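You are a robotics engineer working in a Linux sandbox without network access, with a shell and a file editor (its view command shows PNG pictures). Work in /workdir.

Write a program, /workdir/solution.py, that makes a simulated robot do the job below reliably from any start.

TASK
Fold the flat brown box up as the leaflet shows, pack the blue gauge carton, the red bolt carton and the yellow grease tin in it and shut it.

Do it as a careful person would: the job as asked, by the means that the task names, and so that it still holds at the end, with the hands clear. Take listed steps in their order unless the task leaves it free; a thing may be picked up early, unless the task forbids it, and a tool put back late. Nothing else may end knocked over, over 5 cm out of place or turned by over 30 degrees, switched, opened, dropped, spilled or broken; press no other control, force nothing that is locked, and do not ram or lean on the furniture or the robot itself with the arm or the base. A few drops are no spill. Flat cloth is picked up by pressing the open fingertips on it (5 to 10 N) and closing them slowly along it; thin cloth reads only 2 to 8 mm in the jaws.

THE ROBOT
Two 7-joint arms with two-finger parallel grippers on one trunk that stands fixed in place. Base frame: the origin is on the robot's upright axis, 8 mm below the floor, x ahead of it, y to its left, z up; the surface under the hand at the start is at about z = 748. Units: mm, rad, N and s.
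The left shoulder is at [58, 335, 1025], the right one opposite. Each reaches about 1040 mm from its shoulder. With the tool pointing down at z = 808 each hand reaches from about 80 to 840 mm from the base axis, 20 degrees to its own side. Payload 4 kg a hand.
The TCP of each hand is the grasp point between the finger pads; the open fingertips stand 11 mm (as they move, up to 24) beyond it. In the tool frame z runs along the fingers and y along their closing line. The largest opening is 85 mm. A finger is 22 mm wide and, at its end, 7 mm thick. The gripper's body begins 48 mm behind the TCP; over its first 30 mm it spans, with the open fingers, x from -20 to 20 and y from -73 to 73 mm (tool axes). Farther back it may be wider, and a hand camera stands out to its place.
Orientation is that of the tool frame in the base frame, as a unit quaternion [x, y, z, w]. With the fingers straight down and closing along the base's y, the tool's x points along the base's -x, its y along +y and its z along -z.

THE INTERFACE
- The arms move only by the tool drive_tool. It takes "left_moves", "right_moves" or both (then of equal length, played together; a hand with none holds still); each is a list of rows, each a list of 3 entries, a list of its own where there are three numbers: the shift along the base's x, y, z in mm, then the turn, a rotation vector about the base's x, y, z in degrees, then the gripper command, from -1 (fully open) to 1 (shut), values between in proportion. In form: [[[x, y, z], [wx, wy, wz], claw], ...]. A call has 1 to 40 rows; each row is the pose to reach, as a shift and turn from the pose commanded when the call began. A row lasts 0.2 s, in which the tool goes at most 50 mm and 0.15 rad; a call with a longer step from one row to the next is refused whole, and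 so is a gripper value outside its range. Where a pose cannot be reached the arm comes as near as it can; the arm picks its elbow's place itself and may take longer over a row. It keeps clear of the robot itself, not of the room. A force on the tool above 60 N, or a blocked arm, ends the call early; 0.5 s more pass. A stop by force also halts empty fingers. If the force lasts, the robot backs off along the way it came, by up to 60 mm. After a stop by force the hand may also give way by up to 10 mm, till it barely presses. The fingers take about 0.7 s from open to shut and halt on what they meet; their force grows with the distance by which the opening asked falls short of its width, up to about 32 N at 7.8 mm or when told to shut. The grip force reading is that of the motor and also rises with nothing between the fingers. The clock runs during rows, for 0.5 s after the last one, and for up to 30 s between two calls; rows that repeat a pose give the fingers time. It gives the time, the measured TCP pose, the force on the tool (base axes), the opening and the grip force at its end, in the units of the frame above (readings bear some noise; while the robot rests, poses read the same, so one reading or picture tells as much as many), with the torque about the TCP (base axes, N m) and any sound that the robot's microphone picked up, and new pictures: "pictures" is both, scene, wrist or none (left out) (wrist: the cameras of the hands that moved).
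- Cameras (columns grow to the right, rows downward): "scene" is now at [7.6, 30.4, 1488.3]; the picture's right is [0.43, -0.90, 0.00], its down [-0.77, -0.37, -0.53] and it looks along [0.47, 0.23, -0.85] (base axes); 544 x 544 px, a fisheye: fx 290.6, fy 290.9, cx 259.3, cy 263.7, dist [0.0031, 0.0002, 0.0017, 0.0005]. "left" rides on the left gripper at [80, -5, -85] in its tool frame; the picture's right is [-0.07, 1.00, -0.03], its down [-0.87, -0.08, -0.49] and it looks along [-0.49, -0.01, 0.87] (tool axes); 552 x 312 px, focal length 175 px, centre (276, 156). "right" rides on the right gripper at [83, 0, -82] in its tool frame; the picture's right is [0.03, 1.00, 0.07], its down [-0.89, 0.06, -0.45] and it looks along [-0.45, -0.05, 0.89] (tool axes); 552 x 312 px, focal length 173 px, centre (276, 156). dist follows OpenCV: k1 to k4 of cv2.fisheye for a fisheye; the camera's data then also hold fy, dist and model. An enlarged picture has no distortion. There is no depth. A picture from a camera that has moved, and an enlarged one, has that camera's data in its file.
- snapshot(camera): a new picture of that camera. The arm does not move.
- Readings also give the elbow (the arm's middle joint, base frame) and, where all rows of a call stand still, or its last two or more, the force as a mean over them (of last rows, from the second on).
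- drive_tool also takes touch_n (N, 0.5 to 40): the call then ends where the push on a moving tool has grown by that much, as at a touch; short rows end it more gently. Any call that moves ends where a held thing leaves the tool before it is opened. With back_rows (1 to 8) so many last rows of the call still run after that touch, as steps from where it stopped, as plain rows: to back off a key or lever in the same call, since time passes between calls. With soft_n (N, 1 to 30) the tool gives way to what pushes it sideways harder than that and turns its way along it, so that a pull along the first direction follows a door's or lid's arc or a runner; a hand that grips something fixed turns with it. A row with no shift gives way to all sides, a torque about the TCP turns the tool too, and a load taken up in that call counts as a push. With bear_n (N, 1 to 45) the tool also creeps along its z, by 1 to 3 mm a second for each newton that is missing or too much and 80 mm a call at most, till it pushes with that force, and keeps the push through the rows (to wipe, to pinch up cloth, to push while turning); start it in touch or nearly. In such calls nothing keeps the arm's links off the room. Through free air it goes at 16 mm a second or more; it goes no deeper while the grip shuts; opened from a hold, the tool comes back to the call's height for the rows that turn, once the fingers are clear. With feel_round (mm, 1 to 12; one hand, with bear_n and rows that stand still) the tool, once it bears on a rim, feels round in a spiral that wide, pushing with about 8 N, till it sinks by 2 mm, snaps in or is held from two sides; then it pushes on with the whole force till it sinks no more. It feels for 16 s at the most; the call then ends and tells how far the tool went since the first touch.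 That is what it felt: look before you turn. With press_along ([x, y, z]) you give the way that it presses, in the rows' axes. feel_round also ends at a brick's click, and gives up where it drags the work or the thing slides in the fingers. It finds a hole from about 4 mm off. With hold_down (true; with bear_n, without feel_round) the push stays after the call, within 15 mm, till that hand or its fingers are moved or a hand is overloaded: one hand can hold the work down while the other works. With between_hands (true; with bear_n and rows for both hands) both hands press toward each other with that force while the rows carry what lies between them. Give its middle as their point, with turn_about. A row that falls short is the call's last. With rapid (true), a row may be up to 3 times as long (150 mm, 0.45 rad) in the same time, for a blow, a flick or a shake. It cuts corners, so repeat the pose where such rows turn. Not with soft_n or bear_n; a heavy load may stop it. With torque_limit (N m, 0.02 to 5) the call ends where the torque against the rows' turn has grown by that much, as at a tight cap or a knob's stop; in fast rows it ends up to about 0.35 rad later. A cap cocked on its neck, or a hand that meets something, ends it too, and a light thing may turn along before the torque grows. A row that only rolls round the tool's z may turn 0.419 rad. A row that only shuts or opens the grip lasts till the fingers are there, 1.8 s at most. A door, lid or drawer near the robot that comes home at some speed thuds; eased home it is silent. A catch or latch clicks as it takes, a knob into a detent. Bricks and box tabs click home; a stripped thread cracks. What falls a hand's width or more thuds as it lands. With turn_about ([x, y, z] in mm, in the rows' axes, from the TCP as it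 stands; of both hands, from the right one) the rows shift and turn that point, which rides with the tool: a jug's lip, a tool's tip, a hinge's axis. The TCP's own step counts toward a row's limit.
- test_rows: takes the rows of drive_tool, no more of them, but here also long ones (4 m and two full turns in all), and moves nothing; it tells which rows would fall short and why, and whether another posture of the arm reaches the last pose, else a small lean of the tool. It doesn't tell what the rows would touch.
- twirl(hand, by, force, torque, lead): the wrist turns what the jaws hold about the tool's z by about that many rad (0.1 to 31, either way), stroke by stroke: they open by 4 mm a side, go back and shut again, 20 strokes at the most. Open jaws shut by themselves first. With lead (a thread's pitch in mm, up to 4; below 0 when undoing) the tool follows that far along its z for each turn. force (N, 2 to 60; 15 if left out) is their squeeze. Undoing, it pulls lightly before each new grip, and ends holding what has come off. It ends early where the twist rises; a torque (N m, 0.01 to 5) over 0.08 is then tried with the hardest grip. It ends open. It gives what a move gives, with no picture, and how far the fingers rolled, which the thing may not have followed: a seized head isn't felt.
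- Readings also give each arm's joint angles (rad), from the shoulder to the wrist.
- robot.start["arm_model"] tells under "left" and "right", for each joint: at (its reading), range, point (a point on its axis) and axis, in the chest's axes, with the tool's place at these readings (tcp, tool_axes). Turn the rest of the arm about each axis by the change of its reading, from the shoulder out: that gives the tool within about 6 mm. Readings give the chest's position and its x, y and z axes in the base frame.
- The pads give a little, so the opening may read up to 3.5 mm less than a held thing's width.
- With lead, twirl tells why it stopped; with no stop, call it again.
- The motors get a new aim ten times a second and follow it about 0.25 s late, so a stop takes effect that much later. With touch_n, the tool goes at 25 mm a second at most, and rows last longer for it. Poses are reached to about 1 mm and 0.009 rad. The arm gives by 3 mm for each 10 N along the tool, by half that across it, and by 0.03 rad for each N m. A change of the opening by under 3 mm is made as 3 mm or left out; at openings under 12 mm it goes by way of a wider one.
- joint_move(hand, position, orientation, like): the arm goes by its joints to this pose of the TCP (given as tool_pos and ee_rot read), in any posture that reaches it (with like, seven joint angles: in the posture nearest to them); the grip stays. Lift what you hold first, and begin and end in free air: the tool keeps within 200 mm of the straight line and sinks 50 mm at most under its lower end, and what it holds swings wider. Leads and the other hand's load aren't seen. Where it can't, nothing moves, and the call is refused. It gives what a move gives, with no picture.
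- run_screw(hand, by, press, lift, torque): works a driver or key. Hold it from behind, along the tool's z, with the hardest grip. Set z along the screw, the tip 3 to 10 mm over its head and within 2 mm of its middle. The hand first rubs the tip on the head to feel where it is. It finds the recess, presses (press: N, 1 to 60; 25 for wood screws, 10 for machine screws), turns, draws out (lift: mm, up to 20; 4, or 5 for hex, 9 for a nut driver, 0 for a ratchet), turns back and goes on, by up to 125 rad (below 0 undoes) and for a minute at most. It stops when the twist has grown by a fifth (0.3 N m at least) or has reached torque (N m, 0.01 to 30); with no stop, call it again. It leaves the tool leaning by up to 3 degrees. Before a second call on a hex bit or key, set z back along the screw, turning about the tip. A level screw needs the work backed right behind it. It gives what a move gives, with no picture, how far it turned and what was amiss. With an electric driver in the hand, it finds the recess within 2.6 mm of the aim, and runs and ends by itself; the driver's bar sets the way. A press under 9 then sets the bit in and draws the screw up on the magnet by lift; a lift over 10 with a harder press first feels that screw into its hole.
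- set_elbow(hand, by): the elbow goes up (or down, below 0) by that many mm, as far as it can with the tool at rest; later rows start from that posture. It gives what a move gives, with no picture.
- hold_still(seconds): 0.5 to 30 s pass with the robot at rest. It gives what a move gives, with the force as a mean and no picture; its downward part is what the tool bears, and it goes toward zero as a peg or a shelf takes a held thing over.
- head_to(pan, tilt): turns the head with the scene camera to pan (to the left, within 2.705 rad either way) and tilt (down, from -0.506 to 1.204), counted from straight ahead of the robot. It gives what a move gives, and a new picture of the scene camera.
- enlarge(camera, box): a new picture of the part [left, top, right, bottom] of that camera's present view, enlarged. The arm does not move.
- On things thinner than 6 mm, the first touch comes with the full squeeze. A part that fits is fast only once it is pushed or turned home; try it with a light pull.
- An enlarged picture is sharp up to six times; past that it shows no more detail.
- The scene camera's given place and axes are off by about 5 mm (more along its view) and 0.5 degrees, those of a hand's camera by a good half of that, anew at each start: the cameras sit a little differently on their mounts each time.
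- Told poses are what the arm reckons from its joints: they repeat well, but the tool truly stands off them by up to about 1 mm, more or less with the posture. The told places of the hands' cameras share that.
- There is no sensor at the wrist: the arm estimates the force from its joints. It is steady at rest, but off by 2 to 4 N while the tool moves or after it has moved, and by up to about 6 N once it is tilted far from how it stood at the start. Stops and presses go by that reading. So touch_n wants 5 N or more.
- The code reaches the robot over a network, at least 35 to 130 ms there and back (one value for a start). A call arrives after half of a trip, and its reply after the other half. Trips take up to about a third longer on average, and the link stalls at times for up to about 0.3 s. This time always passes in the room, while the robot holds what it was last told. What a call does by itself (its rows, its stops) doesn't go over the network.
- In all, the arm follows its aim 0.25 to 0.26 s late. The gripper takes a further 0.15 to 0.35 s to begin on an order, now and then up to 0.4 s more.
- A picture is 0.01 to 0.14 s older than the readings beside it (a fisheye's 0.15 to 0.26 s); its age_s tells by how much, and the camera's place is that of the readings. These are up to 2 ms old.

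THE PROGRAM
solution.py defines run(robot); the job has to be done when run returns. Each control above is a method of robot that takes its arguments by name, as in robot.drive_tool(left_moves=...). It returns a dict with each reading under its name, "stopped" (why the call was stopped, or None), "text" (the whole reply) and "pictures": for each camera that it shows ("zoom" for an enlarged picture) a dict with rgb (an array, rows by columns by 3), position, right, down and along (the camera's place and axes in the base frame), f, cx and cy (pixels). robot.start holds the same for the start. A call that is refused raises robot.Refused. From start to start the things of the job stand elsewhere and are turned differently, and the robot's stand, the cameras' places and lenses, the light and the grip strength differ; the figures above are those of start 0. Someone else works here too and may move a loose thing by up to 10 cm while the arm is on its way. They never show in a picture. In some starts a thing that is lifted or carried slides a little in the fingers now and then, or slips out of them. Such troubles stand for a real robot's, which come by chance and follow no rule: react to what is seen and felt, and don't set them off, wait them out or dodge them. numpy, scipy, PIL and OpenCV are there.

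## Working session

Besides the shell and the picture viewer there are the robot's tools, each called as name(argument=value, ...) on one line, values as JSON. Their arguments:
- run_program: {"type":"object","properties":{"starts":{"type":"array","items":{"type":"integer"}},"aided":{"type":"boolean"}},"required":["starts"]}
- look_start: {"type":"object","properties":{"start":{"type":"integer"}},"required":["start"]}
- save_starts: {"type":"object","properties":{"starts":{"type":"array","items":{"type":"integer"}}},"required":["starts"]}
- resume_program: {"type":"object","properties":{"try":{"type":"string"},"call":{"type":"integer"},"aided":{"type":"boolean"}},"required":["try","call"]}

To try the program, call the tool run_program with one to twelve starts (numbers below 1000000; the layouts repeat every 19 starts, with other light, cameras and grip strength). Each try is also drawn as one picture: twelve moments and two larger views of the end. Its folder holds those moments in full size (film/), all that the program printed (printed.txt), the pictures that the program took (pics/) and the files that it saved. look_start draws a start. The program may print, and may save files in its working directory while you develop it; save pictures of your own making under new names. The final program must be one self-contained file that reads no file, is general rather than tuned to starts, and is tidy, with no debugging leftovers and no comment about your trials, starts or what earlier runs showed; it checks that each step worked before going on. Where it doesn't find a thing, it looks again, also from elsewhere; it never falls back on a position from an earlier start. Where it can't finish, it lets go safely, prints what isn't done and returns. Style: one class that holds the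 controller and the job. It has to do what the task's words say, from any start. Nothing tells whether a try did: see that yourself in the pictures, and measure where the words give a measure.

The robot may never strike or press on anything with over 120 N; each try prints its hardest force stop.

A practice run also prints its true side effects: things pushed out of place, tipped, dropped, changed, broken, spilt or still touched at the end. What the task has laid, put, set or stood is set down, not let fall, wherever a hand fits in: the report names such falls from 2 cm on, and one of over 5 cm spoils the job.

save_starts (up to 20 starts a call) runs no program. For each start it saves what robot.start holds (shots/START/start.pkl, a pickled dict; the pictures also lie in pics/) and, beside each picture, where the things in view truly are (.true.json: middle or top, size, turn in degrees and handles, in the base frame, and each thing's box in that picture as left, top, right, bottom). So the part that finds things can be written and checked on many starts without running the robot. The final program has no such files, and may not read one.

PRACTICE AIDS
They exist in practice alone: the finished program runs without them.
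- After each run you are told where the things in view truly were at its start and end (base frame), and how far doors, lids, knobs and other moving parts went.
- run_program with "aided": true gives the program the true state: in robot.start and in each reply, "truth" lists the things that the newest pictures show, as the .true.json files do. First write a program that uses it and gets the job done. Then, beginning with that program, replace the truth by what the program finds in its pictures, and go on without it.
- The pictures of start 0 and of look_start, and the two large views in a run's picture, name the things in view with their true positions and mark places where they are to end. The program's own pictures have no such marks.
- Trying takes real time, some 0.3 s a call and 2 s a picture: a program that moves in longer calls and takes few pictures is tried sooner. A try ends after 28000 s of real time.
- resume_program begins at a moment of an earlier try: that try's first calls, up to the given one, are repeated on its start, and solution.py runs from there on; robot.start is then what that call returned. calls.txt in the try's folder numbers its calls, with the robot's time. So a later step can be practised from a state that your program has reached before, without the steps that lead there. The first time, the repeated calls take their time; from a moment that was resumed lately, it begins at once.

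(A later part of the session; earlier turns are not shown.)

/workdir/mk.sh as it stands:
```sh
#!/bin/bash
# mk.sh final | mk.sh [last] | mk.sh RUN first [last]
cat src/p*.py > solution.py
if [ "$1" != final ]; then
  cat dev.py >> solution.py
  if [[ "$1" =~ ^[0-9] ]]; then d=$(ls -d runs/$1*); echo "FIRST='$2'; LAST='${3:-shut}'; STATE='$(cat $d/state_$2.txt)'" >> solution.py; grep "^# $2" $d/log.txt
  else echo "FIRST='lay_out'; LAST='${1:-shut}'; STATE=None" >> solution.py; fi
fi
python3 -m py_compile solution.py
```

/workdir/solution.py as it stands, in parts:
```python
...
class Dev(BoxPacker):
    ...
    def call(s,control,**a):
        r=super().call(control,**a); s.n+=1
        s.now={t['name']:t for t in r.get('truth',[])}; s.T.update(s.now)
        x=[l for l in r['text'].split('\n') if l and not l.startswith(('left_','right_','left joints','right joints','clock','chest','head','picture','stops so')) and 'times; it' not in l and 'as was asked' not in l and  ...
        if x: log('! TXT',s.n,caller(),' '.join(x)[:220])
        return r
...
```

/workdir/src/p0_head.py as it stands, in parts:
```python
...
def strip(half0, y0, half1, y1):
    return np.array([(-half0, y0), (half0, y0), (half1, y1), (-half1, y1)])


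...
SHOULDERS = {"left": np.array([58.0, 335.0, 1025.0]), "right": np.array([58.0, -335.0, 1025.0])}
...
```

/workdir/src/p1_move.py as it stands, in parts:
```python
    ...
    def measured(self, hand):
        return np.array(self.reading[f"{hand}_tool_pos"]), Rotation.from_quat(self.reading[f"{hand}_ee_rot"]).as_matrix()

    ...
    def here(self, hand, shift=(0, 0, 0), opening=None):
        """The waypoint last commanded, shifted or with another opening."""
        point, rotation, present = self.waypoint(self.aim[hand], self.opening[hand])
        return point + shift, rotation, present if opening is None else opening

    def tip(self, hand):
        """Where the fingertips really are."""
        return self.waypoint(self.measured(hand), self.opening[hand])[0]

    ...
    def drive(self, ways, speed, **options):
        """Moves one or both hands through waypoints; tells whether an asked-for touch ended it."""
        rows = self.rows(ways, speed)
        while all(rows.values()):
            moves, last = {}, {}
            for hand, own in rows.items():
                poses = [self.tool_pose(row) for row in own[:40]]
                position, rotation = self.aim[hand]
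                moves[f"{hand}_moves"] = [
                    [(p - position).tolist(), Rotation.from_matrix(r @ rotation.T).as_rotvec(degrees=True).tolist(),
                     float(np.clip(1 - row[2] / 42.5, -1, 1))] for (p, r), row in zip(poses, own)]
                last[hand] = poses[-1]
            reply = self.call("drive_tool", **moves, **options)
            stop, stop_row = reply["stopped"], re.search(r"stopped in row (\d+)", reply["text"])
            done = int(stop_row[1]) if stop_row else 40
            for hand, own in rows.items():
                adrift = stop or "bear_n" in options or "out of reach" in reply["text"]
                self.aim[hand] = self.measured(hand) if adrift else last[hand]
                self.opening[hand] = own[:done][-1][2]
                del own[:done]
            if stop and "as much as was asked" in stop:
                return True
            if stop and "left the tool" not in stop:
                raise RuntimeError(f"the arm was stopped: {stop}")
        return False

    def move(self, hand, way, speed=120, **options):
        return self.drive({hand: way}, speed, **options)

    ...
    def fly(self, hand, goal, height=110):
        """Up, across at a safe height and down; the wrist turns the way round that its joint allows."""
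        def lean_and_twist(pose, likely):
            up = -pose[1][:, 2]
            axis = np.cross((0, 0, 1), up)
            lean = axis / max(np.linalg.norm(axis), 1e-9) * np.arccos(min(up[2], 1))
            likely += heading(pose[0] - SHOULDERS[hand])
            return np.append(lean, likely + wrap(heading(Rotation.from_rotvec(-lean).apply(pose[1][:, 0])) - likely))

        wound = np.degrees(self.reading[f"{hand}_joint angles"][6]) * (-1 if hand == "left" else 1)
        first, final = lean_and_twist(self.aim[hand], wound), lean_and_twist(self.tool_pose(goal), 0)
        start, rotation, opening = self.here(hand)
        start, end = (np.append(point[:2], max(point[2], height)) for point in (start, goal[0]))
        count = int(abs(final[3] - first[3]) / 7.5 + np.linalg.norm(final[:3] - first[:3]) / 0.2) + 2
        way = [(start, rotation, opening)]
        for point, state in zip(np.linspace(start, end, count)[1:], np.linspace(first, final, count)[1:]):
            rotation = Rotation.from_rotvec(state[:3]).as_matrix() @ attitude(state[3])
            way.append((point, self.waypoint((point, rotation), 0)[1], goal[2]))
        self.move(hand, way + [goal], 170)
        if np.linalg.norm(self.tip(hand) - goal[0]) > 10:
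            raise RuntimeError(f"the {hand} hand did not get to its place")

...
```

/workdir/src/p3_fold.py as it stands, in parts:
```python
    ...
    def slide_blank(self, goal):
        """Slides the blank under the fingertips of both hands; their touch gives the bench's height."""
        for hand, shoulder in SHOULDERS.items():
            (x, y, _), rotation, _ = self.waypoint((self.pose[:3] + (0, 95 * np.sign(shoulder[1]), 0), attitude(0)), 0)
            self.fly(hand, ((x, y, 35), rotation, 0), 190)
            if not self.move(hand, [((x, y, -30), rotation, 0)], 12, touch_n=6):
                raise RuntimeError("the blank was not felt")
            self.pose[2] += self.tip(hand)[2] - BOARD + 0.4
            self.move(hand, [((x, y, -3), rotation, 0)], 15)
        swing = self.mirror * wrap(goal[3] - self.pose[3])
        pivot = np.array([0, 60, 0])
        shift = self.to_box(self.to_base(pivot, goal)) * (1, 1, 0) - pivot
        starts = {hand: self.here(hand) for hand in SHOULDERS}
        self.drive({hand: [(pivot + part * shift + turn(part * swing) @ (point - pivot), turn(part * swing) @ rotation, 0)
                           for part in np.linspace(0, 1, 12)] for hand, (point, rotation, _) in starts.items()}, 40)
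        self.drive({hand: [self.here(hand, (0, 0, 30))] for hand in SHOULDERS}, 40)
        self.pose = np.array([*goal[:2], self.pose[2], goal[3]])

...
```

run_program(starts=[0,1,5,18], aided=true)

```text
start 0: the program ran to its end; ended at 111 s after 38 calls; force stops 0; side effects: none; picture: runs/038_start0/film.png
truly, at the start (base frame, mm): flat brown box middle [502.0, -74.0, 750.0], turned 54.0 degrees; blue gauge carton middle [757.0, -11.0, 759.0], turned 79.0 degrees; flat brown box inside top [501.0, -73.0, 751.0], turned 54.0 degrees; red bolt carton middle [714.0, 164.0, 757.0], turned -166.0 degrees; yellow grease tin middle [756.0, -99.0, 759.0], turned -109.0 degrees; flat brown box right lid wing middle [407.0, 114.0, 750.0], turned to 0.0 degrees (shut 90.0, open 0.0); flat brown box right back ear middle [488.0, 67.0, 750.0], turned to 0.0 degrees (shut 90.0, open 0.0); flat brown box left side middle [439.0, -159.0, 750.0], turned to 0.0 degrees (shut 90.0, open 0.0); flat brown box right side middle [564.0, 10.0, 750.0], turned to -0.0 degrees (shut 90.0, open 0.0); flat brown box lid middle [353.0, 36.0, 750.0], turned to -0.0 degrees (shut 90.0, open 0.0); flat brown box left back ear middle [363.0, -102.0, 750.0], turned to 0.0 degrees (shut 90.0, open 0.0); flat brown box left front ear middle [518.0, -216.0, 750.0], turned to -0.0 degrees (shut 90.0, open 0.0); flat brown box back wall middle [425.0, -18.0, 750.0], turned to -0.0 degrees (shut 90.0, open 0.0); flat brown box lid flap middle [284.0, 87.0, 750.0], turned to -0.0 degrees (shut 90.0, open 0.0); yellow towel middle [435.0, 496.0, 773.0], its own corners [[457.0, 509.0, 751.0], [495.0, 569.0, 765.0], [479.0, 565.0, 807.0], [421.0, 341.0, 757.0]],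 23% lying open; flat brown box front wall middle [579.0, -131.0, 750.0], turned to -0.0 degrees (shut 90.0, open 0.0)
truly, at the end (base frame, mm): flat brown box middle [451.0, -31.0, 750.0], turned 23.0 degrees; blue gauge carton middle [757.0, -11.0, 759.0], turned 79.0 degrees; flat brown box inside top [450.0, -29.0, 751.0], turned 23.0 degrees; red bolt carton middle [714.0, 164.0, 757.0], turned -166.0 degrees; yellow grease tin middle [756.0, -99.0, 759.0], turned -109.0 degrees; yellow towel middle [435.0, 496.0, 773.0], its own corners [[457.0, 509.0, 751.0], [495.0, 569.0, 765.0], [479.0, 565.0, 807.0], [421.0, 341.0, 757.0]], 23% lying open; flat brown box lid flap middle [345.0, 218.0, 750.0], turned to -0.0 degrees (shut 90.0, open 0.0); flat brown box right lid wing middle [464.0, 180.0, 750.0], turned to 0.0 degrees (shut 90.0, open 0.0); flat brown box left front ear middle [393.0, -162.0, 750.0], turned to 0.1 degrees (shut 90.0, open 0.0); flat brown box inner wall middle [509.0, -167.0, 750.0], turned to 0.0 degrees (shut 90.0, open 0.0); flat brown box lid middle [378.0, 140.0, 750.0], turned to 0.0 degrees (shut 90.0, open 0.0); flat brown box wall top middle [499.0, -143.0, 750.0], turned to 0.0 degrees (shut 90.0, open 0.0); lantern handle middle [683.0, -539.0, 895.0], turned -129.0 degrees; flat brown box front wall middle [488.0, -118.0, 750.0], turned to -0.0 degrees (shut 90.0, open 0.0); lantern hood middle [683.0, -539.0, 850.0], turned -129.0 degrees; orange lantern middle [665.0, -525.0, 822.0], turned -129.0 degrees
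truly, parts that move: flat brown box right lid wing turns from 90 (shut) to 0 (open) degrees: 0 at the start, 0 to 0 on the way, 0 at the end; flat brown box right back ear turns from 90 (shut) to 0 (open) degrees: 0 at the start, 0 to 0 on the way, 0 at the end; flat brown box left side turns from 90 (shut) to 0 (open) degrees: 0 at the start, 0 to 0 on the way, 0 at the end; flat brown box right side turns from 90 (shut) to 0 (open) degrees: -0 at the start, -0 to -0 on the way, 0 at the end; flat brown box lid turns from 90 (shut) to 0 (open) degrees: -0 at the start, -0 to -0 on the way, 0 at the end; flat brown box left back ear turns from 90 (shut) to 0 (open) degrees: 0 at the start, 0 to 0 on the way, 0 at the end; flat brown box left front ear turns from 90 (shut) to 0 (open) degrees: -0 at the start, -0 to 0.1 on the way, 0.1 at the end; flat brown box back wall turns from 90 (shut) to 0 (open) degrees: -0 at the start, -0 to -0 on the way, -0 at the end

start 1: the program ran to its end; ended at 112 s after 38 calls; force stops 0; side effects: none; picture: runs/038_start1/film.png
truly, at the start (base frame, mm): flat brown box middle [441.0, 189.0, 748.0], turned -19.0 degrees; blue gauge carton middle [592.0, -16.0, 757.0], turned -127.0 degrees; flat brown box inside top [442.0, 191.0, 750.0], turned -19.0 degrees; red bolt carton middle [546.0, -117.0, 756.0], turned 85.0 degrees; yellow grease tin middle [660.0, 103.0, 757.0], turned -50.0 degrees; red tray middle [534.0, -251.0, 762.0], turned -81.0 degrees; steel knurled nut middle [552.0, -385.0, 885.0], turned -18.0 degrees; lantern handle middle [593.0, -398.0, 894.0], turned -18.0 degrees; flat brown box right front ear middle [509.0, 63.0, 748.0], turned to -0.0 degrees (shut 90.0, open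 0.0); flat brown box back wall middle [472.0, 279.0, 748.0], turned to -0.0 degrees (shut 90.0, open 0.0); flat brown box lid middle [500.0, 364.0, 748.0], turned to 0.0 degrees (shut 90.0, open 0.0); flat brown box left back ear middle [372.0, 312.0, 748.0], turned to 0.0 degrees (shut 90.0, open 0.0); lantern hood middle [593.0, -398.0, 848.0], turned -18.0 degrees; flat brown box inner wall middle [393.0, 48.0, 748.0], turned to 0.0 degrees (shut 90.0, open 0.0); flat brown box left lid wing middle [412.0, 398.0, 748.0], turned to 0.0 degrees (shut 90.0, open 0.0); steel knurled nut middle [634.0, -411.0, 885.0], turned -18.0 degrees
truly, at the end (base frame, mm): flat brown box middle [440.0, 186.0, 748.0], turned -19.0 degrees; blue gauge carton middle [592.0, -16.0, 757.0], turned -127.0 degrees; flat brown box inside top [441.0, 188.0, 750.0], turned -19.0 degrees; red bolt carton middle [546.0, -117.0, 756.0], turned 85.0 degrees; yellow grease tin middle [660.0, 103.0, 757.0], turned -50.0 degrees; steel knurled nut middle [552.0, -385.0, 885.0], turned -18.0 degrees; lantern handle middle [593.0, -398.0, 894.0], turned -18.0 degrees; lantern hood middle [593.0, -398.0, 848.0], turned -18.0 degrees; flat brown box left lid wing middle [410.0, 395.0, 748.0], turned to 0.0 degrees (shut 90.0, open 0.0); flat brown box left back ear middle [371.0, 309.0, 748.0], turned to 0.0 degrees (shut 90.0, open 0.0); flat brown box lid middle [499.0, 362.0, 748.0], turned to 0.0 degrees (shut 90.0, open 0.0); steel knurled nut middle [634.0, -411.0, 885.0], turned -18.0 degrees; flat brown box back wall middle [470.0, 277.0, 748.0], turned to -0.0 degrees (shut 90.0, open 0.0); orange lantern middle [586.0, -420.0, 820.0], turned -18.0 degrees; flat brown box lid flap middle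 [526.0, 443.0, 748.0], turned to -0.0 degrees (shut 90.0, open 0.0); flat brown box left side middle [340.0, 220.0, 748.0], turned to 0.0 degrees (shut 90.0, open 0.0)
truly, parts that move: flat brown box right front ear turns from 90 (shut) to 0 (open) degrees: -0 at the start, -0 to -0 on the way, 0 at the end; flat brown box back wall turns from 90 (shut) to 0 (open) degrees: -0 at the start, -0 to -0 on the way, -0 at the end; flat brown box lid turns from 90 (shut) to 0 (open) degrees: 0 at the start, 0 to 0 on the way, 0 at the end; flat brown box left back ear turns from 90 (shut) to 0 (open) degrees: 0 at the start, 0 to 0 on the way, 0 at the end; flat brown box inner wall turns from 90 (shut) to 0 (open) degrees: 0 at the start, -0.2 to 0 on the way, -0.2 at the end; flat brown box left lid wing turns from 90 (shut) to 0 (open) degrees: 0 at the start, 0 to 0 on the way, 0 at the end; flat brown box lid flap turns from 90 (shut) to 0 (open) degrees: 0 at the start, 0 to 0 on the way, -0 at the end; flat brown box left side turns from 90 (shut) to 0 (open) degrees: -0 at the start, -0 to -0 on the way, 0 at the end

start 5: the program ran to its end; ended at 172 s after 65 calls; force stops 0; side effects: kit box is still touched; picture: runs/038_start5/film.png
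truly, at the start (base frame, mm): flat brown box middle [443.0, 21.0, 737.0], turned -5.0 degrees; blue gauge carton middle [602.0, 150.0, 745.0], turned 166.0 degrees; flat brown box inside top [443.0, 22.0, 738.0], turned -5.0 degrees; red bolt carton middle [627.0, 244.0, 746.0], turned -40.0 degrees; yellow grease tin middle [667.0, -22.0, 746.0], turned 161.0 degrees; flat brown box lid flap middle [466.0, 290.0, 737.0], turned to 0.0 degrees (shut 90.0, open 0.0); flat brown box right lid wing middle [553.0, 200.0, 737.0], turned to 0.0 degrees (shut 90.0, open 0.0); flat brown box lid middle [459.0, 205.0, 737.0], turned to -0.0 degrees (shut 90.0, open 0.0); flat brown box wall top middle [433.0, -101.0, 737.0], turned to -0.0 degrees (shut 90.0, open 0.0); flat brown box front wall middle [435.0, -74.0, 737.0], turned to -0.0 degrees (shut 90.0, open 0.0); flat brown box inner wall middle [431.0, -128.0, 737.0], turned to 0.0 degrees (shut 90.0, open 0.0); flat brown box right front ear middle [540.0, -85.0, 737.0], turned to -0.0 degrees (shut 90.0, open 0.0); flat brown box right back ear middle [556.0, 106.0, 737.0], turned to 0.0 degrees (shut 90.0, open 0.0); flat brown box left lid wing middle [364.0, 216.0, 737.0], turned to 0.0 degrees (shut 90.0, open 0.0); flat brown box back wall middle [451.0, 116.0, 737.0], turned to -0.0 degrees (shut 90.0, open 0.0); flat brown box left front ear middle [330.0, -68.0, 737.0], turned to -0.0 degrees (shut 90.0, open 0.0)
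truly, at the end (base frame, mm): flat brown box middle [458.0, -3.0, 737.0], turned 3.0 degrees; blue gauge carton middle [602.0, 150.0, 745.0], turned 166.0 degrees; flat brown box inside top [458.0, -1.0, 738.0], turned 3.0 degrees; red bolt carton middle [627.0, 244.0, 746.0], turned -40.0 degrees; yellow grease tin middle [667.0, -22.0, 746.0], turned 161.0 degrees; flat brown box front wall middle [463.0, -98.0, 737.0], turned to 0.0 degrees (shut 90.0, open 0.0); flat brown box wall top middle [465.0, -125.0, 737.0], turned to 0.1 degrees (shut 90.0, open 0.0); flat brown box inner wall middle [466.0, -151.0, 737.0], turned to -0.0 degrees (shut 90.0, open 0.0); flat brown box left side middle [353.0, -9.0, 737.0], turned to 0.0 degrees (shut 90.0, open 0.0); flat brown box right side middle [563.0, 3.0, 737.0], turned to 0.0 degrees (shut 90.0, open 0.0); flat brown box left front ear middle [358.0, -106.0, 737.0], turned to 0.0 degrees (shut 90.0, open 0.0); flat brown box right front ear middle [568.0, -94.0, 737.0], turned to 0.0 degrees (shut 90.0, open 0.0); flat brown box back wall middle [452.0, 92.0, 737.0], turned to 0.0 degrees (shut 90.0, open 0.0); flat brown box left back ear middle [348.0, 86.0, 737.0], turned to 0.0 degrees (shut 90.0, open 0.0); flat brown box right back ear middle [557.0, 98.0, 737.0], turned to 0.0 degrees (shut 90.0, open 0.0); flat brown box lid middle [447.0, 182.0, 737.0], turned to -0.0 degrees (shut 90.0, open 0.0)
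truly, parts that move: flat brown box lid flap turns from 90 (shut) to 0 (open) degrees: 0 at the start, 0 to 0 on the way, -0 at the end; flat brown box right lid wing turns from 90 (shut) to 0 (open) degrees: 0 at the start, 0 to 0 on the way, 0 at the end; flat brown box lid turns from 90 (shut) to 0 (open) degrees: -0 at the start, -0 to -0 on the way, -0 at the end; flat brown box wall top turns from 90 (shut) to 0 (open) degrees: -0 at the start, -0 to 0.1 on the way, 0.1 at the end; flat brown box front wall turns from 90 (shut) to 0 (open) degrees: -0 at the start, -0 to -0 on the way, 0 at the end; flat brown box inner wall turns from 90 (shut) to 0 (open) degrees: 0 at the start, 0 to 0 on the way, -0 at the end; flat brown box right front ear turns from 90 (shut) to 0 (open) degrees: -0 at the start, -0 to -0 on the way, 0 at the end; flat brown box right back ear turns from 90 (shut) to 0 (open) degrees: 0 at the start, 0 to 0 on the way, 0 at the end

start 18: the program ran to its end; ended at 102 s after 38 calls; force stops 0; side effects: none; picture: runs/038_start18/film.png
truly, at the start (base frame, mm): flat brown box middle [449.0, 53.0, 750.0], turned 168.0 degrees; blue gauge carton middle [708.0, -129.0, 758.0], turned -98.0 degrees; flat brown box inside top [448.0, 52.0, 752.0], turned 168.0 degrees; red bolt carton middle [651.0, 134.0, 758.0], turned 115.0 degrees; yellow grease tin middle [701.0, 9.0, 759.0], turned 143.0 degrees; flat brown box left lid wing middle [503.0, -150.0, 750.0], turned to 0.0 degrees (shut 90.0, open 0.0); flat brown box left back ear middle [532.0, -61.0, 750.0], turned to 0.0 degrees (shut 90.0, open 0.0); flat brown box lid middle [411.0, -128.0, 750.0], turned to 0.0 degrees (shut 90.0, open 0.0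); flat brown box back wall middle [429.0, -40.0, 750.0], turned to -0.0 degrees (shut 90.0, open 0.0); flat brown box lid flap middle [393.0, -212.0, 750.0], turned to 0.0 degrees (shut 90.0, open 0.0); flat brown box wall top middle [473.0, 173.0, 750.0], turned to -0.0 degrees (shut 90.0, open 0.0); flat brown box right front ear middle [366.0, 170.0, 750.0], turned to -0.0 degrees (shut 90.0, open 0.0); flat brown box inner wall middle [479.0, 199.0, 750.0], turned to 0.0 degrees (shut 90.0, open 0.0); flat brown box front wall middle [468.0, 147.0, 750.0], turned to -0.0 degrees (shut 90.0, open 0.0); flat brown box left side middle [551.0, 32.0, 750.0], turned to -0.0 degrees (shut 90.0, open 0.0); flat brown box right side middle [346.0, 75.0, 750.0], turned to -0.0 degrees (shut 90.0, open 0.0)
truly, at the end (base frame, mm): flat brown box middle [478.0, 7.0, 750.0], turned 175.0 degrees; blue gauge carton middle [708.0, -129.0, 758.0], turned -98.0 degrees; flat brown box inside top [478.0, 5.0, 752.0], turned 175.0 degrees; red bolt carton middle [651.0, 134.0, 758.0], turned 115.0 degrees; yellow grease tin middle [701.0, 9.0, 759.0], turned 143.0 degrees; steel knurled nut middle [504.0, -553.0, 886.0], turned -97.0 degrees; flat brown box lid flap middle [454.0, -263.0, 750.0], turned to 0.0 degrees (shut 90.0, open 0.0); lantern handle middle [499.0, -595.0, 896.0], turned -97.0 degrees; lantern hood middle [499.0, -595.0, 850.0], turned -97.0 degrees; yellow towel middle [539.0, 515.0, 773.0], its own corners [[563.0, 522.0, 751.0], [615.0, 570.0, 766.0], [598.0, 571.0, 807.0], [486.0, 369.0, 757.0]], 23% lying open; steel knurled nut middle [494.0, -638.0, 886.0], turned -97.0 degrees; flat brown box right lid wing middle [367.0, -172.0, 750.0], turned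 to 0.0 degrees (shut 90.0, open 0.0); flat brown box lid middle [461.0, -178.0, 750.0], turned to 0.0 degrees (shut 90.0, open 0.0); orange lantern middle [476.0, -593.0, 822.0], turned -97.0 degrees; red tray middle [616.0, -371.0, 763.0], turned -105.0 degrees; flat brown box left lid wing middle [556.0, -189.0, 750.0], turned to 0.0 degrees (shut 90.0, open 0.0)
truly, parts that move: flat brown box left lid wing turns from 90 (shut) to 0 (open) degrees: 0 at the start, 0 to 0 on the way, 0 at the end; flat brown box left back ear turns from 90 (shut) to 0 (open) degrees: 0 at the start, 0 to 0 on the way, 0 at the end; flat brown box lid turns from 90 (shut) to 0 (open) degrees: 0 at the start, 0 to 0 on the way, 0 at the end; flat brown box back wall turns from 90 (shut) to 0 (open) degrees: -0 at the start, -0 to -0 on the way, 0 at the end; flat brown box lid flap turns from 90 (shut) to 0 (open) degrees: 0 at the start, 0 to 0 on the way, 0 at the end; flat brown box wall top turns from 90 (shut) to 0 (open) degrees: -0 at the start, -0 to 0.1 on the way, 0.1 at the end; flat brown box right front ear turns from 90 (shut) to 0 (open) degrees: -0 at the start, -0 to -0 on the way, 0 at the end; flat brown box inner wall turns from 90 (shut) to 0 (open) degrees: 0 at the start, 0 to 0 on the way, -0 at the end
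```

```bash
cd /workdir && for s in 1 18; do grep -v ' fit\| fly' runs/038_start$s/log.txt | cut -c1-150 | head -12; done;  grep -v ' fit\| fly' runs/038_start5/log.txt | cut -c1-150
```

```text
# lay_out call 0 t 0.0
* goal [404.0,56.0,748.7,364.0] from [436.1,186.8,748.7,341.4]
  7 slide_blank l [-30.1,89.7,0.7] F [2,0,2] [-1,2,0] w 0.0  STOP
  8 slide_blank l [-30.1,89.7,2.4] F [0,-1,14] [-1,2,0] w 0.0  
  10 slide_blank r [29.9,-90.6,2.2] F [1,1,2] [2,1,2] w 0.0  STOP
  11 slide_blank r [30.1,-90.4,2.4] F [-2,-3,10] [2,0,2] w 0.0  
  12 slide_blank l [-51.3,-62.9,3.0] F [2,5,3] [-2,4,6] w 0.0 box=[441,188,748],-19,0 
  13 slide_blank l [-50.3,-63.3,32.7] F [1,0,0] [0,-1,-2] w 0.0  
* 16 track [-3.8,-1.5,-0.1] 0.5
! slide the blank into place: not yet done
  18 slide_blank l [-30.1,89.8,2.8] F [1,1,0] [0,2,0] w 0.0  STOP
  19 slide_blank l [-30.1,89.9,2.4] F [-2,1,12] [0,2,0] w 0.0  
# lay_out call 0 t 0.0
* goal [468.0,8.0,755.4,180.0] from [445.4,58.2,755.4,168.3]
  7 slide_blank l [-19.1,-92.5,-4.6] F [2,0,1] [1,-1,0] w 0.0  STOP
  8 slide_blank l [-19.0,-92.4,2.4] F [-1,1,11] [1,-1,0] w 0.0  
  10 slide_blank r [19.1,93.8,2.8] F [1,-1,2] [1,1,1] w 0.0  STOP
  11 slide_blank r [20.6,91.5,2.2] F [-1,2,12] [1,1,1] w 0.0 box=[450,54,750],168,0 
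  12 slide_blank l [-4.7,-42.0,2.4] F [0,-1,3] [-2,-1,11] w 0.0 box=[474,20,750],173,0 
  13 slide_blank l [-5.0,-41.5,32.7] F [0,-2,-1] [2,-2,1] w 0.0 box=[475,19,750],173,0 
* 16 track [0.0,3.8,-0.1] -0.0
! slide the blank into place: not yet done
  18 slide_blank l [-11.2,-94.0,2.4] F [1,-2,3] [1,0,0] w 0.0 box=[475,18,750],173,0 STOP
  19 slide_blank l [-10.3,-93.8,2.3] F [-2,-3,13] [1,0,0] w 0.0  
# lay_out call 0 t 0.0
* goal [444.0,-16.0,729.3,8.0] from [440.0,10.1,729.3,-4.6]
  7 slide_blank l [-7.3,95.2,8.3] F [1,0,3] [0,0,1] w 0.0  STOP
  8 slide_blank l [-7.3,95.1,2.4] F [-1,2,12] [0,0,1] w 0.0  
  10 slide_blank r [7.3,-95.0,2.7] F [0,2,2] [1,1,2] w 0.0  STOP
  11 slide_blank r [7.4,-95.0,2.3] F [-3,-1,14] [1,1,2] w 0.0  
  12 slide_blank l [-21.2,65.3,2.6] F [-1,0,1] [-5,3,13] w 0.0 box=[454,0,737],2,0 
  13 slide_blank l [-21.4,64.9,31.7] F [0,0,1] [0,1,0] w 0.0 box=[455,-1,737],2,0 
* 16 track [-6.8,-10.8,-0.4] 0.5
! slide the blank into place: not yet done
  18 slide_blank l [5.1,94.6,2.3] F [0,-2,3] [1,1,0] w 0.0  STOP
  19 slide_blank l [5.1,94.6,2.4] F [-1,0,11] [1,1,0] w 0.0  
  21 slide_blank r [-4.1,-94.6,3.0] F [0,1,1] [-1,-2,2] w 0.0  STOP
  22 slide_blank r [-4.2,-94.5,2.4] F [-3,0,12] [-1,-2,2] w 0.0  
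  23 slide_blank l [-7.8,90.3,2.3] F [2,-2,2] [-5,3,13] w 0.0 box=[456,-3,737],3,0 
  24 slide_blank l [-8.6,90.6,32.4] F [0,-1,1] [-1,1,0] w 0.0 box=[457,-4,737],3,0 
* 27 track [-6.5,-10.5,-0.3] 0.5
! TXT 29 look_from taken
! TXT 31 look_from taken
! TXT 34 look_from taken
! TXT 36 look_from taken
* 38 calib [0.1,-0.5,-0.3] 0.2
  hand {'left': [-4.5,-1.5,7.3],'right': [-1.2,-0.7,4.7]}
# raise_sides call 38 t 101.7
  40 hold r [-0.5,-25.2,5.0] F [-2,-5,34] [-1,-1,2] w 0.0  
* 41 track [-0.1,-0.3,-0.3] 0.2
  43 pry l [94.3,29.6,12.4] F [0,0,1] [-2,-5,34] w 84.7  
  44 pry l [94.4,29.3,4.2] F [-1,-1,1] [-2,-5,34] w 84.7  
  45 pry l [75.1,29.3,8.9] F [2,0,2] [-2,-5,34] w 84.7  
! fold the far side: the panel's edge was not felt
* 47 fold far side 0 0.0
! fold the far side: not yet done
  49 pry l [94.8,29.5,11.8] F [1,0,3] [-2,-4,34] w 84.7  
  50 pry l [94.9,29.2,4.5] F [-1,-1,1] [-2,-4,34] w 84.7  
  51 pry l [74.6,29.8,9.2] F [1,-3,2] [-2,-4,34] w 84.7  
! fold the far side: the panel's edge was not felt
* 53 fold far side 0 0.0
! fold the far side: not yet done
  55 pry l [95.8,30.1,11.9] F [0,0,2] [-1,-4,33] w 84.7  
  56 pry l [95.1,29.9,3.9] F [0,0,2] [-1,-4,34] w 84.7  
  57 pry l [75.2,29.5,8.7] F [1,0,2] [-1,-4,33] w 84.7 box=[458,-3,737],3,0 
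! fold the far side: the panel's edge was not felt
* 59 fold far side 0 0.0
! fold the far side: not yet done
  61 pry l [95.3,29.8,11.9] F [0,-2,1] [-2,-4,36] w 84.7  
  62 pry l [95.0,29.4,3.7] F [1,0,2] [-2,-4,36] w 84.7  
  63 pry l [75.5,29.7,8.5] F [0,1,0] [-2,-4,36] w 84.7  
! fold the far side: the panel's edge was not felt
* 65 fold far side 0 0.0
! fold the far side: not yet done
! Gave up: could not fold the far side. Not done: raise the sides,fold the ears in,roll and lock the front wall,raise the back wall,fold the lid's fla
# end 65 171.7 LFe=0 RFe=0 LBe=0 F=0 T=0 I=0 Lid=0 Lw=0 Rw=0 Fl=0 box=[458,-3,737],3,0 Ls=0 Rs=0 RBe=0 B=0
```

```bash
cd /workdir && cat > ed.py <<'E'
import glob
def rep(old,new,count=1):
    hits=[p for p in sorted(glob.glob('src/p*.py'))+['dev.py'] if old in open(p).read()]
    assert len(hits)==1,(hits,old)
    t=open(hits[0]).read(); assert count==0 or t.count(old)==count,(t.count(old),old)
    open(hits[0],'w').write(t.replace(old,new))
def fn(name,new):
    "replace a whole method"
    import re
    for p in sorted(glob.glob('src/p*.py')):
        t=open(p).read(); m=re.search(r'(    @staticmethod\n)?    def '+name+r'\(',t)
        if m:
            e=re.search(r'\n\n(    (def |@|# ---)|\ndef )',t[m.end():]); end=m.end()+e.start()+1 if e else len(t.rstrip('\n'))+1
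            open(p,'w').write(t[:m.start()]+new.strip('\n')+'\n'+t[end:] if new.strip() else t[:m.start()]+t[end+1:]); return
    raise KeyError(name)
E
python3 - <<'E'
from ed import *
rep('''            self.move(hand, [((x, y, -3), rotation, 0)], 15)
''','''        self.drive({hand: [self.here(hand, (0, 0, -5))] for hand in SHOULDERS}, 15)
''')
rep('''                adrift = stop or "bear_n" in options or "out of reach" in reply["text"]
                self.aim[hand] = self.measured(hand) if adrift else last[hand]
                self.opening[hand] = own[:done][-1][2]
                del own[:done]
''','''                adrift = "bear_n" in options or "out of reach" in reply["text"]
                self.aim[hand] = self.measured(hand) if adrift else last[hand]
                self.opening[hand] = own[:done][-1][2]
                del own[:done]
            if stop:
                self.aim = {hand: self.measured(hand) for hand in SHOULDERS}
''')
rep('''        if np.linalg.norm(self.tip(hand) - goal[0]) > 10:
''','''        if np.linalg.norm(self.tip(hand) - goal[0]) > 1.5:
            self.aim[hand] = self.measured(hand)
            self.move(hand, [goal], 50)
        if np.linalg.norm(self.tip(hand) - goal[0]) > 6:
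''')
rep("control!='enlarge'","control not in('enlarge','snapshot')")
E
./mk.sh
```

```text
(no output)
```

run_program(starts=[0,1,18], aided=true)

```text
start 0: the program ran to its end; ended at 386 s after 135 calls; force stops 0; side effects: kit box is still touched; picture: runs/039_start0/film.png
truly, at the start (base frame, mm): flat brown box middle [502.0, -74.0, 750.0], turned 54.0 degrees; blue gauge carton middle [757.0, -11.0, 759.0], turned 79.0 degrees; flat brown box inside top [501.0, -73.0, 751.0], turned 54.0 degrees; red bolt carton middle [714.0, 164.0, 757.0], turned -166.0 degrees; yellow grease tin middle [756.0, -99.0, 759.0], turned -109.0 degrees; flat brown box right lid wing middle [407.0, 114.0, 750.0], turned to 0.0 degrees (shut 90.0, open 0.0); flat brown box right back ear middle [488.0, 67.0, 750.0], turned to 0.0 degrees (shut 90.0, open 0.0); flat brown box left side middle [439.0, -159.0, 750.0], turned to 0.0 degrees (shut 90.0, open 0.0); flat brown box right side middle [564.0, 10.0, 750.0], turned to -0.0 degrees (shut 90.0, open 0.0); flat brown box lid middle [353.0, 36.0, 750.0], turned to -0.0 degrees (shut 90.0, open 0.0); flat brown box left back ear middle [363.0, -102.0, 750.0], turned to 0.0 degrees (shut 90.0, open 0.0); flat brown box left front ear middle [518.0, -216.0, 750.0], turned to -0.0 degrees (shut 90.0, open 0.0); flat brown box back wall middle [425.0, -18.0, 750.0], turned to -0.0 degrees (shut 90.0, open 0.0); flat brown box lid flap middle [284.0, 87.0, 750.0], turned to -0.0 degrees (shut 90.0, open 0.0); yellow towel middle [435.0, 496.0, 773.0], its own corners [[457.0, 509.0, 751.0], [495.0, 569.0, 765.0], [479.0, 565.0, 807.0], [421.0, 341.0, 757.0]], 23% lying open; flat brown box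 front wall middle [579.0, -131.0, 750.0], turned to -0.0 degrees (shut 90.0, open 0.0)
truly, at the end (base frame, mm): flat brown box middle [493.0, -43.0, 750.0], turned 3.0 degrees; blue gauge carton middle [757.0, -11.0, 759.0], turned 79.0 degrees; flat brown box inside top [493.0, -41.0, 751.0], turned 3.0 degrees; red bolt carton middle [714.0, 164.0, 757.0], turned -166.0 degrees; yellow grease tin middle [756.0, -99.0, 759.0], turned -109.0 degrees; flat brown box back wall middle [488.0, 53.0, 750.0], turned to 0.0 degrees (shut 90.0, open 0.0); flat brown box left back ear middle [431.0, 26.0, 777.0], turned to 82.0 degrees (shut 90.0, open 0.0); flat brown box right back ear middle [548.0, 33.0, 776.0], turned to 80.7 degrees (shut 90.0, open 0.0); flat brown box left side middle [408.0, -47.0, 773.0], turned to 82.4 degrees (shut 90.0, open 0.0); flat brown box right side middle [577.0, -38.0, 773.0], turned to 82.7 degrees (shut 90.0, open 0.0); flat brown box lid middle [483.0, 142.0, 750.0], turned to -0.0 degrees (shut 90.0, open 0.0); flat brown box inner wall middle [497.0, -122.0, 803.0], turned to 51.1 degrees (shut 90.0, open 0.0); flat brown box left front ear middle [441.0, -117.0, 777.0], turned to 82.7 degrees (shut 90.0, open 0.0); flat brown box right front ear middle [552.0, -112.0, 777.0], turned to 81.3 degrees (shut 90.0, open 0.0); flat brown box front wall middle [497.0, -129.0, 768.0], turned to 50.0 degrees (shut 90.0, open 0.0); flat brown box left lid wing middle [389.0, 140.0, 750.0], turned to 0.0 degrees (shut 90.0, open 0.0)
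truly, parts that move: flat brown box right lid wing turns from 90 (shut) to 0 (open) degrees: 0 at the start, 0 to 0 on the way, 0 at the end; flat brown box right back ear turns from 90 (shut) to 0 (open) degrees: 0 at the start, -7.9 to 139.7 on the way, 80.7 at the end; flat brown box left side turns from 90 (shut) to 0 (open) degrees: 0 at the start, 0 to 137.7 on the way, 82.4 at the end; flat brown box right side turns from 90 (shut) to 0 (open) degrees: -0 at the start, -0 to 138.3 on the way, 82.7 at the end; flat brown box lid turns from 90 (shut) to 0 (open) degrees: -0 at the start, -0 to -0 on the way, -0 at the end; flat brown box left back ear turns from 90 (shut) to 0 (open) degrees: 0 at the start, -6.7 to 141.5 on the way, 82 at the end; flat brown box left front ear turns from 90 (shut) to 0 (open) degrees: -0 at the start, -6.7 to 143.1 on the way, 82.7 at the end; flat brown box back wall turns from 90 (shut) to 0 (open) degrees: -0 at the start, -0 to -0 on the way, 0 at the end

start 1: the program ran to its end; ended at 106 s after 35 calls; force stops 0; side effects: none; picture: runs/039_start1/film.png
truly, at the start (base frame, mm): flat brown box middle [441.0, 189.0, 748.0], turned -19.0 degrees; blue gauge carton middle [592.0, -16.0, 757.0], turned -127.0 degrees; flat brown box inside top [442.0, 191.0, 750.0], turned -19.0 degrees; red bolt carton middle [546.0, -117.0, 756.0], turned 85.0 degrees; yellow grease tin middle [660.0, 103.0, 757.0], turned -50.0 degrees; red tray middle [534.0, -251.0, 762.0], turned -81.0 degrees; steel knurled nut middle [552.0, -385.0, 885.0], turned -18.0 degrees; lantern handle middle [593.0, -398.0, 894.0], turned -18.0 degrees; flat brown box right front ear middle [509.0, 63.0, 748.0],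 turned to -0.0 degrees (shut 90.0, open 0.0); flat brown box back wall middle [472.0, 279.0, 748.0], turned to -0.0 degrees (shut 90.0, open 0.0); flat brown box lid middle [500.0, 364.0, 748.0], turned to 0.0 degrees (shut 90.0, open 0.0); flat brown box left back ear middle [372.0, 312.0, 748.0], turned to 0.0 degrees (shut 90.0, open 0.0); lantern hood middle [593.0, -398.0, 848.0], turned -18.0 degrees; flat brown box inner wall middle [393.0, 48.0, 748.0], turned to 0.0 degrees (shut 90.0, open 0.0); flat brown box left lid wing middle [412.0, 398.0, 748.0], turned to 0.0 degrees (shut 90.0, open 0.0); steel knurled nut middle [634.0, -411.0, 885.0], turned -18.0 degrees
truly, at the end (base frame, mm): flat brown box middle [440.0, 186.0, 748.0], turned -18.0 degrees; blue gauge carton middle [592.0, -16.0, 757.0], turned -127.0 degrees; flat brown box inside top [440.0, 188.0, 750.0], turned -18.0 degrees; red bolt carton middle [546.0, -117.0, 756.0], turned 85.0 degrees; yellow grease tin middle [660.0, 103.0, 757.0], turned -50.0 degrees; steel knurled nut middle [552.0, -385.0, 885.0], turned -18.0 degrees; lantern handle middle [593.0, -398.0, 894.0], turned -18.0 degrees; flat brown box left lid wing middle [409.0, 395.0, 748.0], turned to 0.0 degrees (shut 90.0, open 0.0); lantern hood middle [593.0, -398.0, 848.0], turned -18.0 degrees; flat brown box left back ear middle [370.0, 309.0, 748.0], turned to 0.1 degrees (shut 90.0, open 0.0); flat brown box lid middle [498.0, 362.0, 748.0], turned to 0.0 degrees (shut 90.0, open 0.0); steel knurled nut middle [634.0, -411.0, 885.0], turned -18.0 degrees; flat brown box back wall middle [470.0, 276.0, 748.0], turned to -0.0 degrees (shut 90.0, open 0.0); flat brown box lid flap middle [525.0, 443.0, 748.0],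 turned to 0.0 degrees (shut 90.0, open 0.0); orange lantern middle [586.0, -420.0, 820.0], turned -18.0 degrees; flat brown box left side middle [340.0, 219.0, 748.0], turned to 0.0 degrees (shut 90.0, open 0.0)
truly, parts that move: flat brown box right front ear turns from 90 (shut) to 0 (open) degrees: -0 at the start, -0 to -0 on the way, 0 at the end; flat brown box back wall turns from 90 (shut) to 0 (open) degrees: -0 at the start, -0.1 to -0 on the way, -0 at the end; flat brown box lid turns from 90 (shut) to 0 (open) degrees: 0 at the start, 0 to 0.1 on the way, 0 at the end; flat brown box left back ear turns from 90 (shut) to 0 (open) degrees: 0 at the start, 0 to 0.1 on the way, 0.1 at the end; flat brown box inner wall turns from 90 (shut) to 0 (open) degrees: 0 at the start, -0.2 to 0 on the way, -0.2 at the end; flat brown box left lid wing turns from 90 (shut) to 0 (open) degrees: 0 at the start, 0 to 0 on the way, 0 at the end; flat brown box lid flap turns from 90 (shut) to 0 (open) degrees: 0 at the start, 0 to 0 on the way, 0 at the end; flat brown box left side turns from 90 (shut) to 0 (open) degrees: -0 at the start, -0 to -0 on the way, 0 at the end

start 18: the program ran to its end; ended at 350 s after 110 calls; force stops 0; side effects: kit box is still touched; picture: runs/039_start18/film.png
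truly, at the start (base frame, mm): flat brown box middle [449.0, 53.0, 750.0], turned 168.0 degrees; blue gauge carton middle [708.0, -129.0, 758.0], turned -98.0 degrees; flat brown box inside top [448.0, 52.0, 752.0], turned 168.0 degrees; red bolt carton middle [651.0, 134.0, 758.0], turned 115.0 degrees; yellow grease tin middle [701.0, 9.0, 759.0], turned 143.0 degrees; flat brown box left lid wing middle [503.0, -150.0, 750.0], turned to 0.0 degrees (shut 90.0, open 0.0); flat brown box left back ear middle [532.0, -61.0, 750.0], turned to 0.0 degrees (shut 90.0, open 0.0); flat brown box lid middle [411.0, -128.0, 750.0], turned to 0.0 degrees (shut 90.0, open 0.0); flat brown box back wall middle [429.0, -40.0, 750.0], turned to -0.0 degrees (shut 90.0, open 0.0); flat brown box lid flap middle [393.0, -212.0, 750.0], turned to 0.0 degrees (shut 90.0, open 0.0); flat brown box wall top middle [473.0, 173.0, 750.0], turned to -0.0 degrees (shut 90.0, open 0.0); flat brown box right front ear middle [366.0, 170.0, 750.0], turned to -0.0 degrees (shut 90.0, open 0.0); flat brown box inner wall middle [479.0, 199.0, 750.0], turned to 0.0 degrees (shut 90.0, open 0.0); flat brown box front wall middle [468.0, 147.0, 750.0], turned to -0.0 degrees (shut 90.0, open 0.0); flat brown box left side middle [551.0, 32.0, 750.0], turned to -0.0 degrees (shut 90.0, open 0.0); flat brown box right side middle [346.0, 75.0, 750.0], turned to -0.0 degrees (shut 90.0, open 0.0)
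truly, at the end (base frame, mm): flat brown box middle [469.0, 9.0, 750.0], turned 176.0 degrees; blue gauge carton middle [708.0, -129.0, 758.0], turned -98.0 degrees; flat brown box inside top [469.0, 7.0, 752.0], turned 176.0 degrees; red bolt carton middle [651.0, 134.0, 758.0], turned 115.0 degrees; yellow grease tin middle [701.0, 9.0, 759.0], turned 143.0 degrees; flat brown box front wall middle [475.0, 104.0, 750.0], turned to 0.0 degrees (shut 90.0, open 0.0); flat brown box wall top middle [477.0, 131.0, 750.0], turned to 0.0 degrees (shut 90.0, open 0.0); flat brown box inner wall middle [479.0, 157.0, 750.0], turned to -0.0 degrees (shut 90.0, open 0.0); flat brown box left side middle [574.0, 2.0, 750.0], turned to 0.1 degrees (shut 90.0, open 0.0); flat brown box right side middle [364.0, 16.0, 750.0], turned to 0.0 degrees (shut 90.0, open 0.0); flat brown box left front ear middle [580.0, 99.0, 750.0], turned to -0.0 degrees (shut 90.0, open 0.0); flat brown box right front ear middle [370.0, 113.0, 750.0], turned to 0.0 degrees (shut 90.0, open 0.0); flat brown box back wall middle [462.0, -86.0, 750.0], turned to 0.0 degrees (shut 90.0, open 0.0); flat brown box left back ear middle [567.0, -93.0, 750.0], turned to 0.0 degrees (shut 90.0, open 0.0); flat brown box right back ear middle [358.0, -79.0, 750.0], turned to 0.0 degrees (shut 90.0, open 0.0); flat brown box lid middle [456.0, -176.0, 750.0], turned to -0.0 degrees (shut 90.0, open 0.0)
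truly, parts that move: flat brown box left lid wing turns from 90 (shut) to 0 (open) degrees: 0 at the start, 0 to 0 on the way, 0 at the end; flat brown box left back ear turns from 90 (shut) to 0 (open) degrees: 0 at the start, 0 to 0 on the way, 0 at the end; flat brown box lid turns from 90 (shut) to 0 (open) degrees: 0 at the start, 0 to 0 on the way, -0 at the end; flat brown box back wall turns from 90 (shut) to 0 (open) degrees: -0 at the start, -0 to -0 on the way, 0 at the end; flat brown box lid flap turns from 90 (shut) to 0 (open) degrees: 0 at the start, 0 to 0 on the way, -0 at the end; flat brown box wall top turns from 90 (shut) to 0 (open) degrees: -0 at the start, -0 to 0.1 on the way, 0 at the end; flat brown box right front ear turns from 90 (shut) to 0 (open) degrees: -0 at the start, -0 to -0 on the way, 0 at the end; flat brown box inner wall turns from 90 (shut) to 0 (open) degrees: 0 at the start, 0 to 0 on the way, -0 at the end
```

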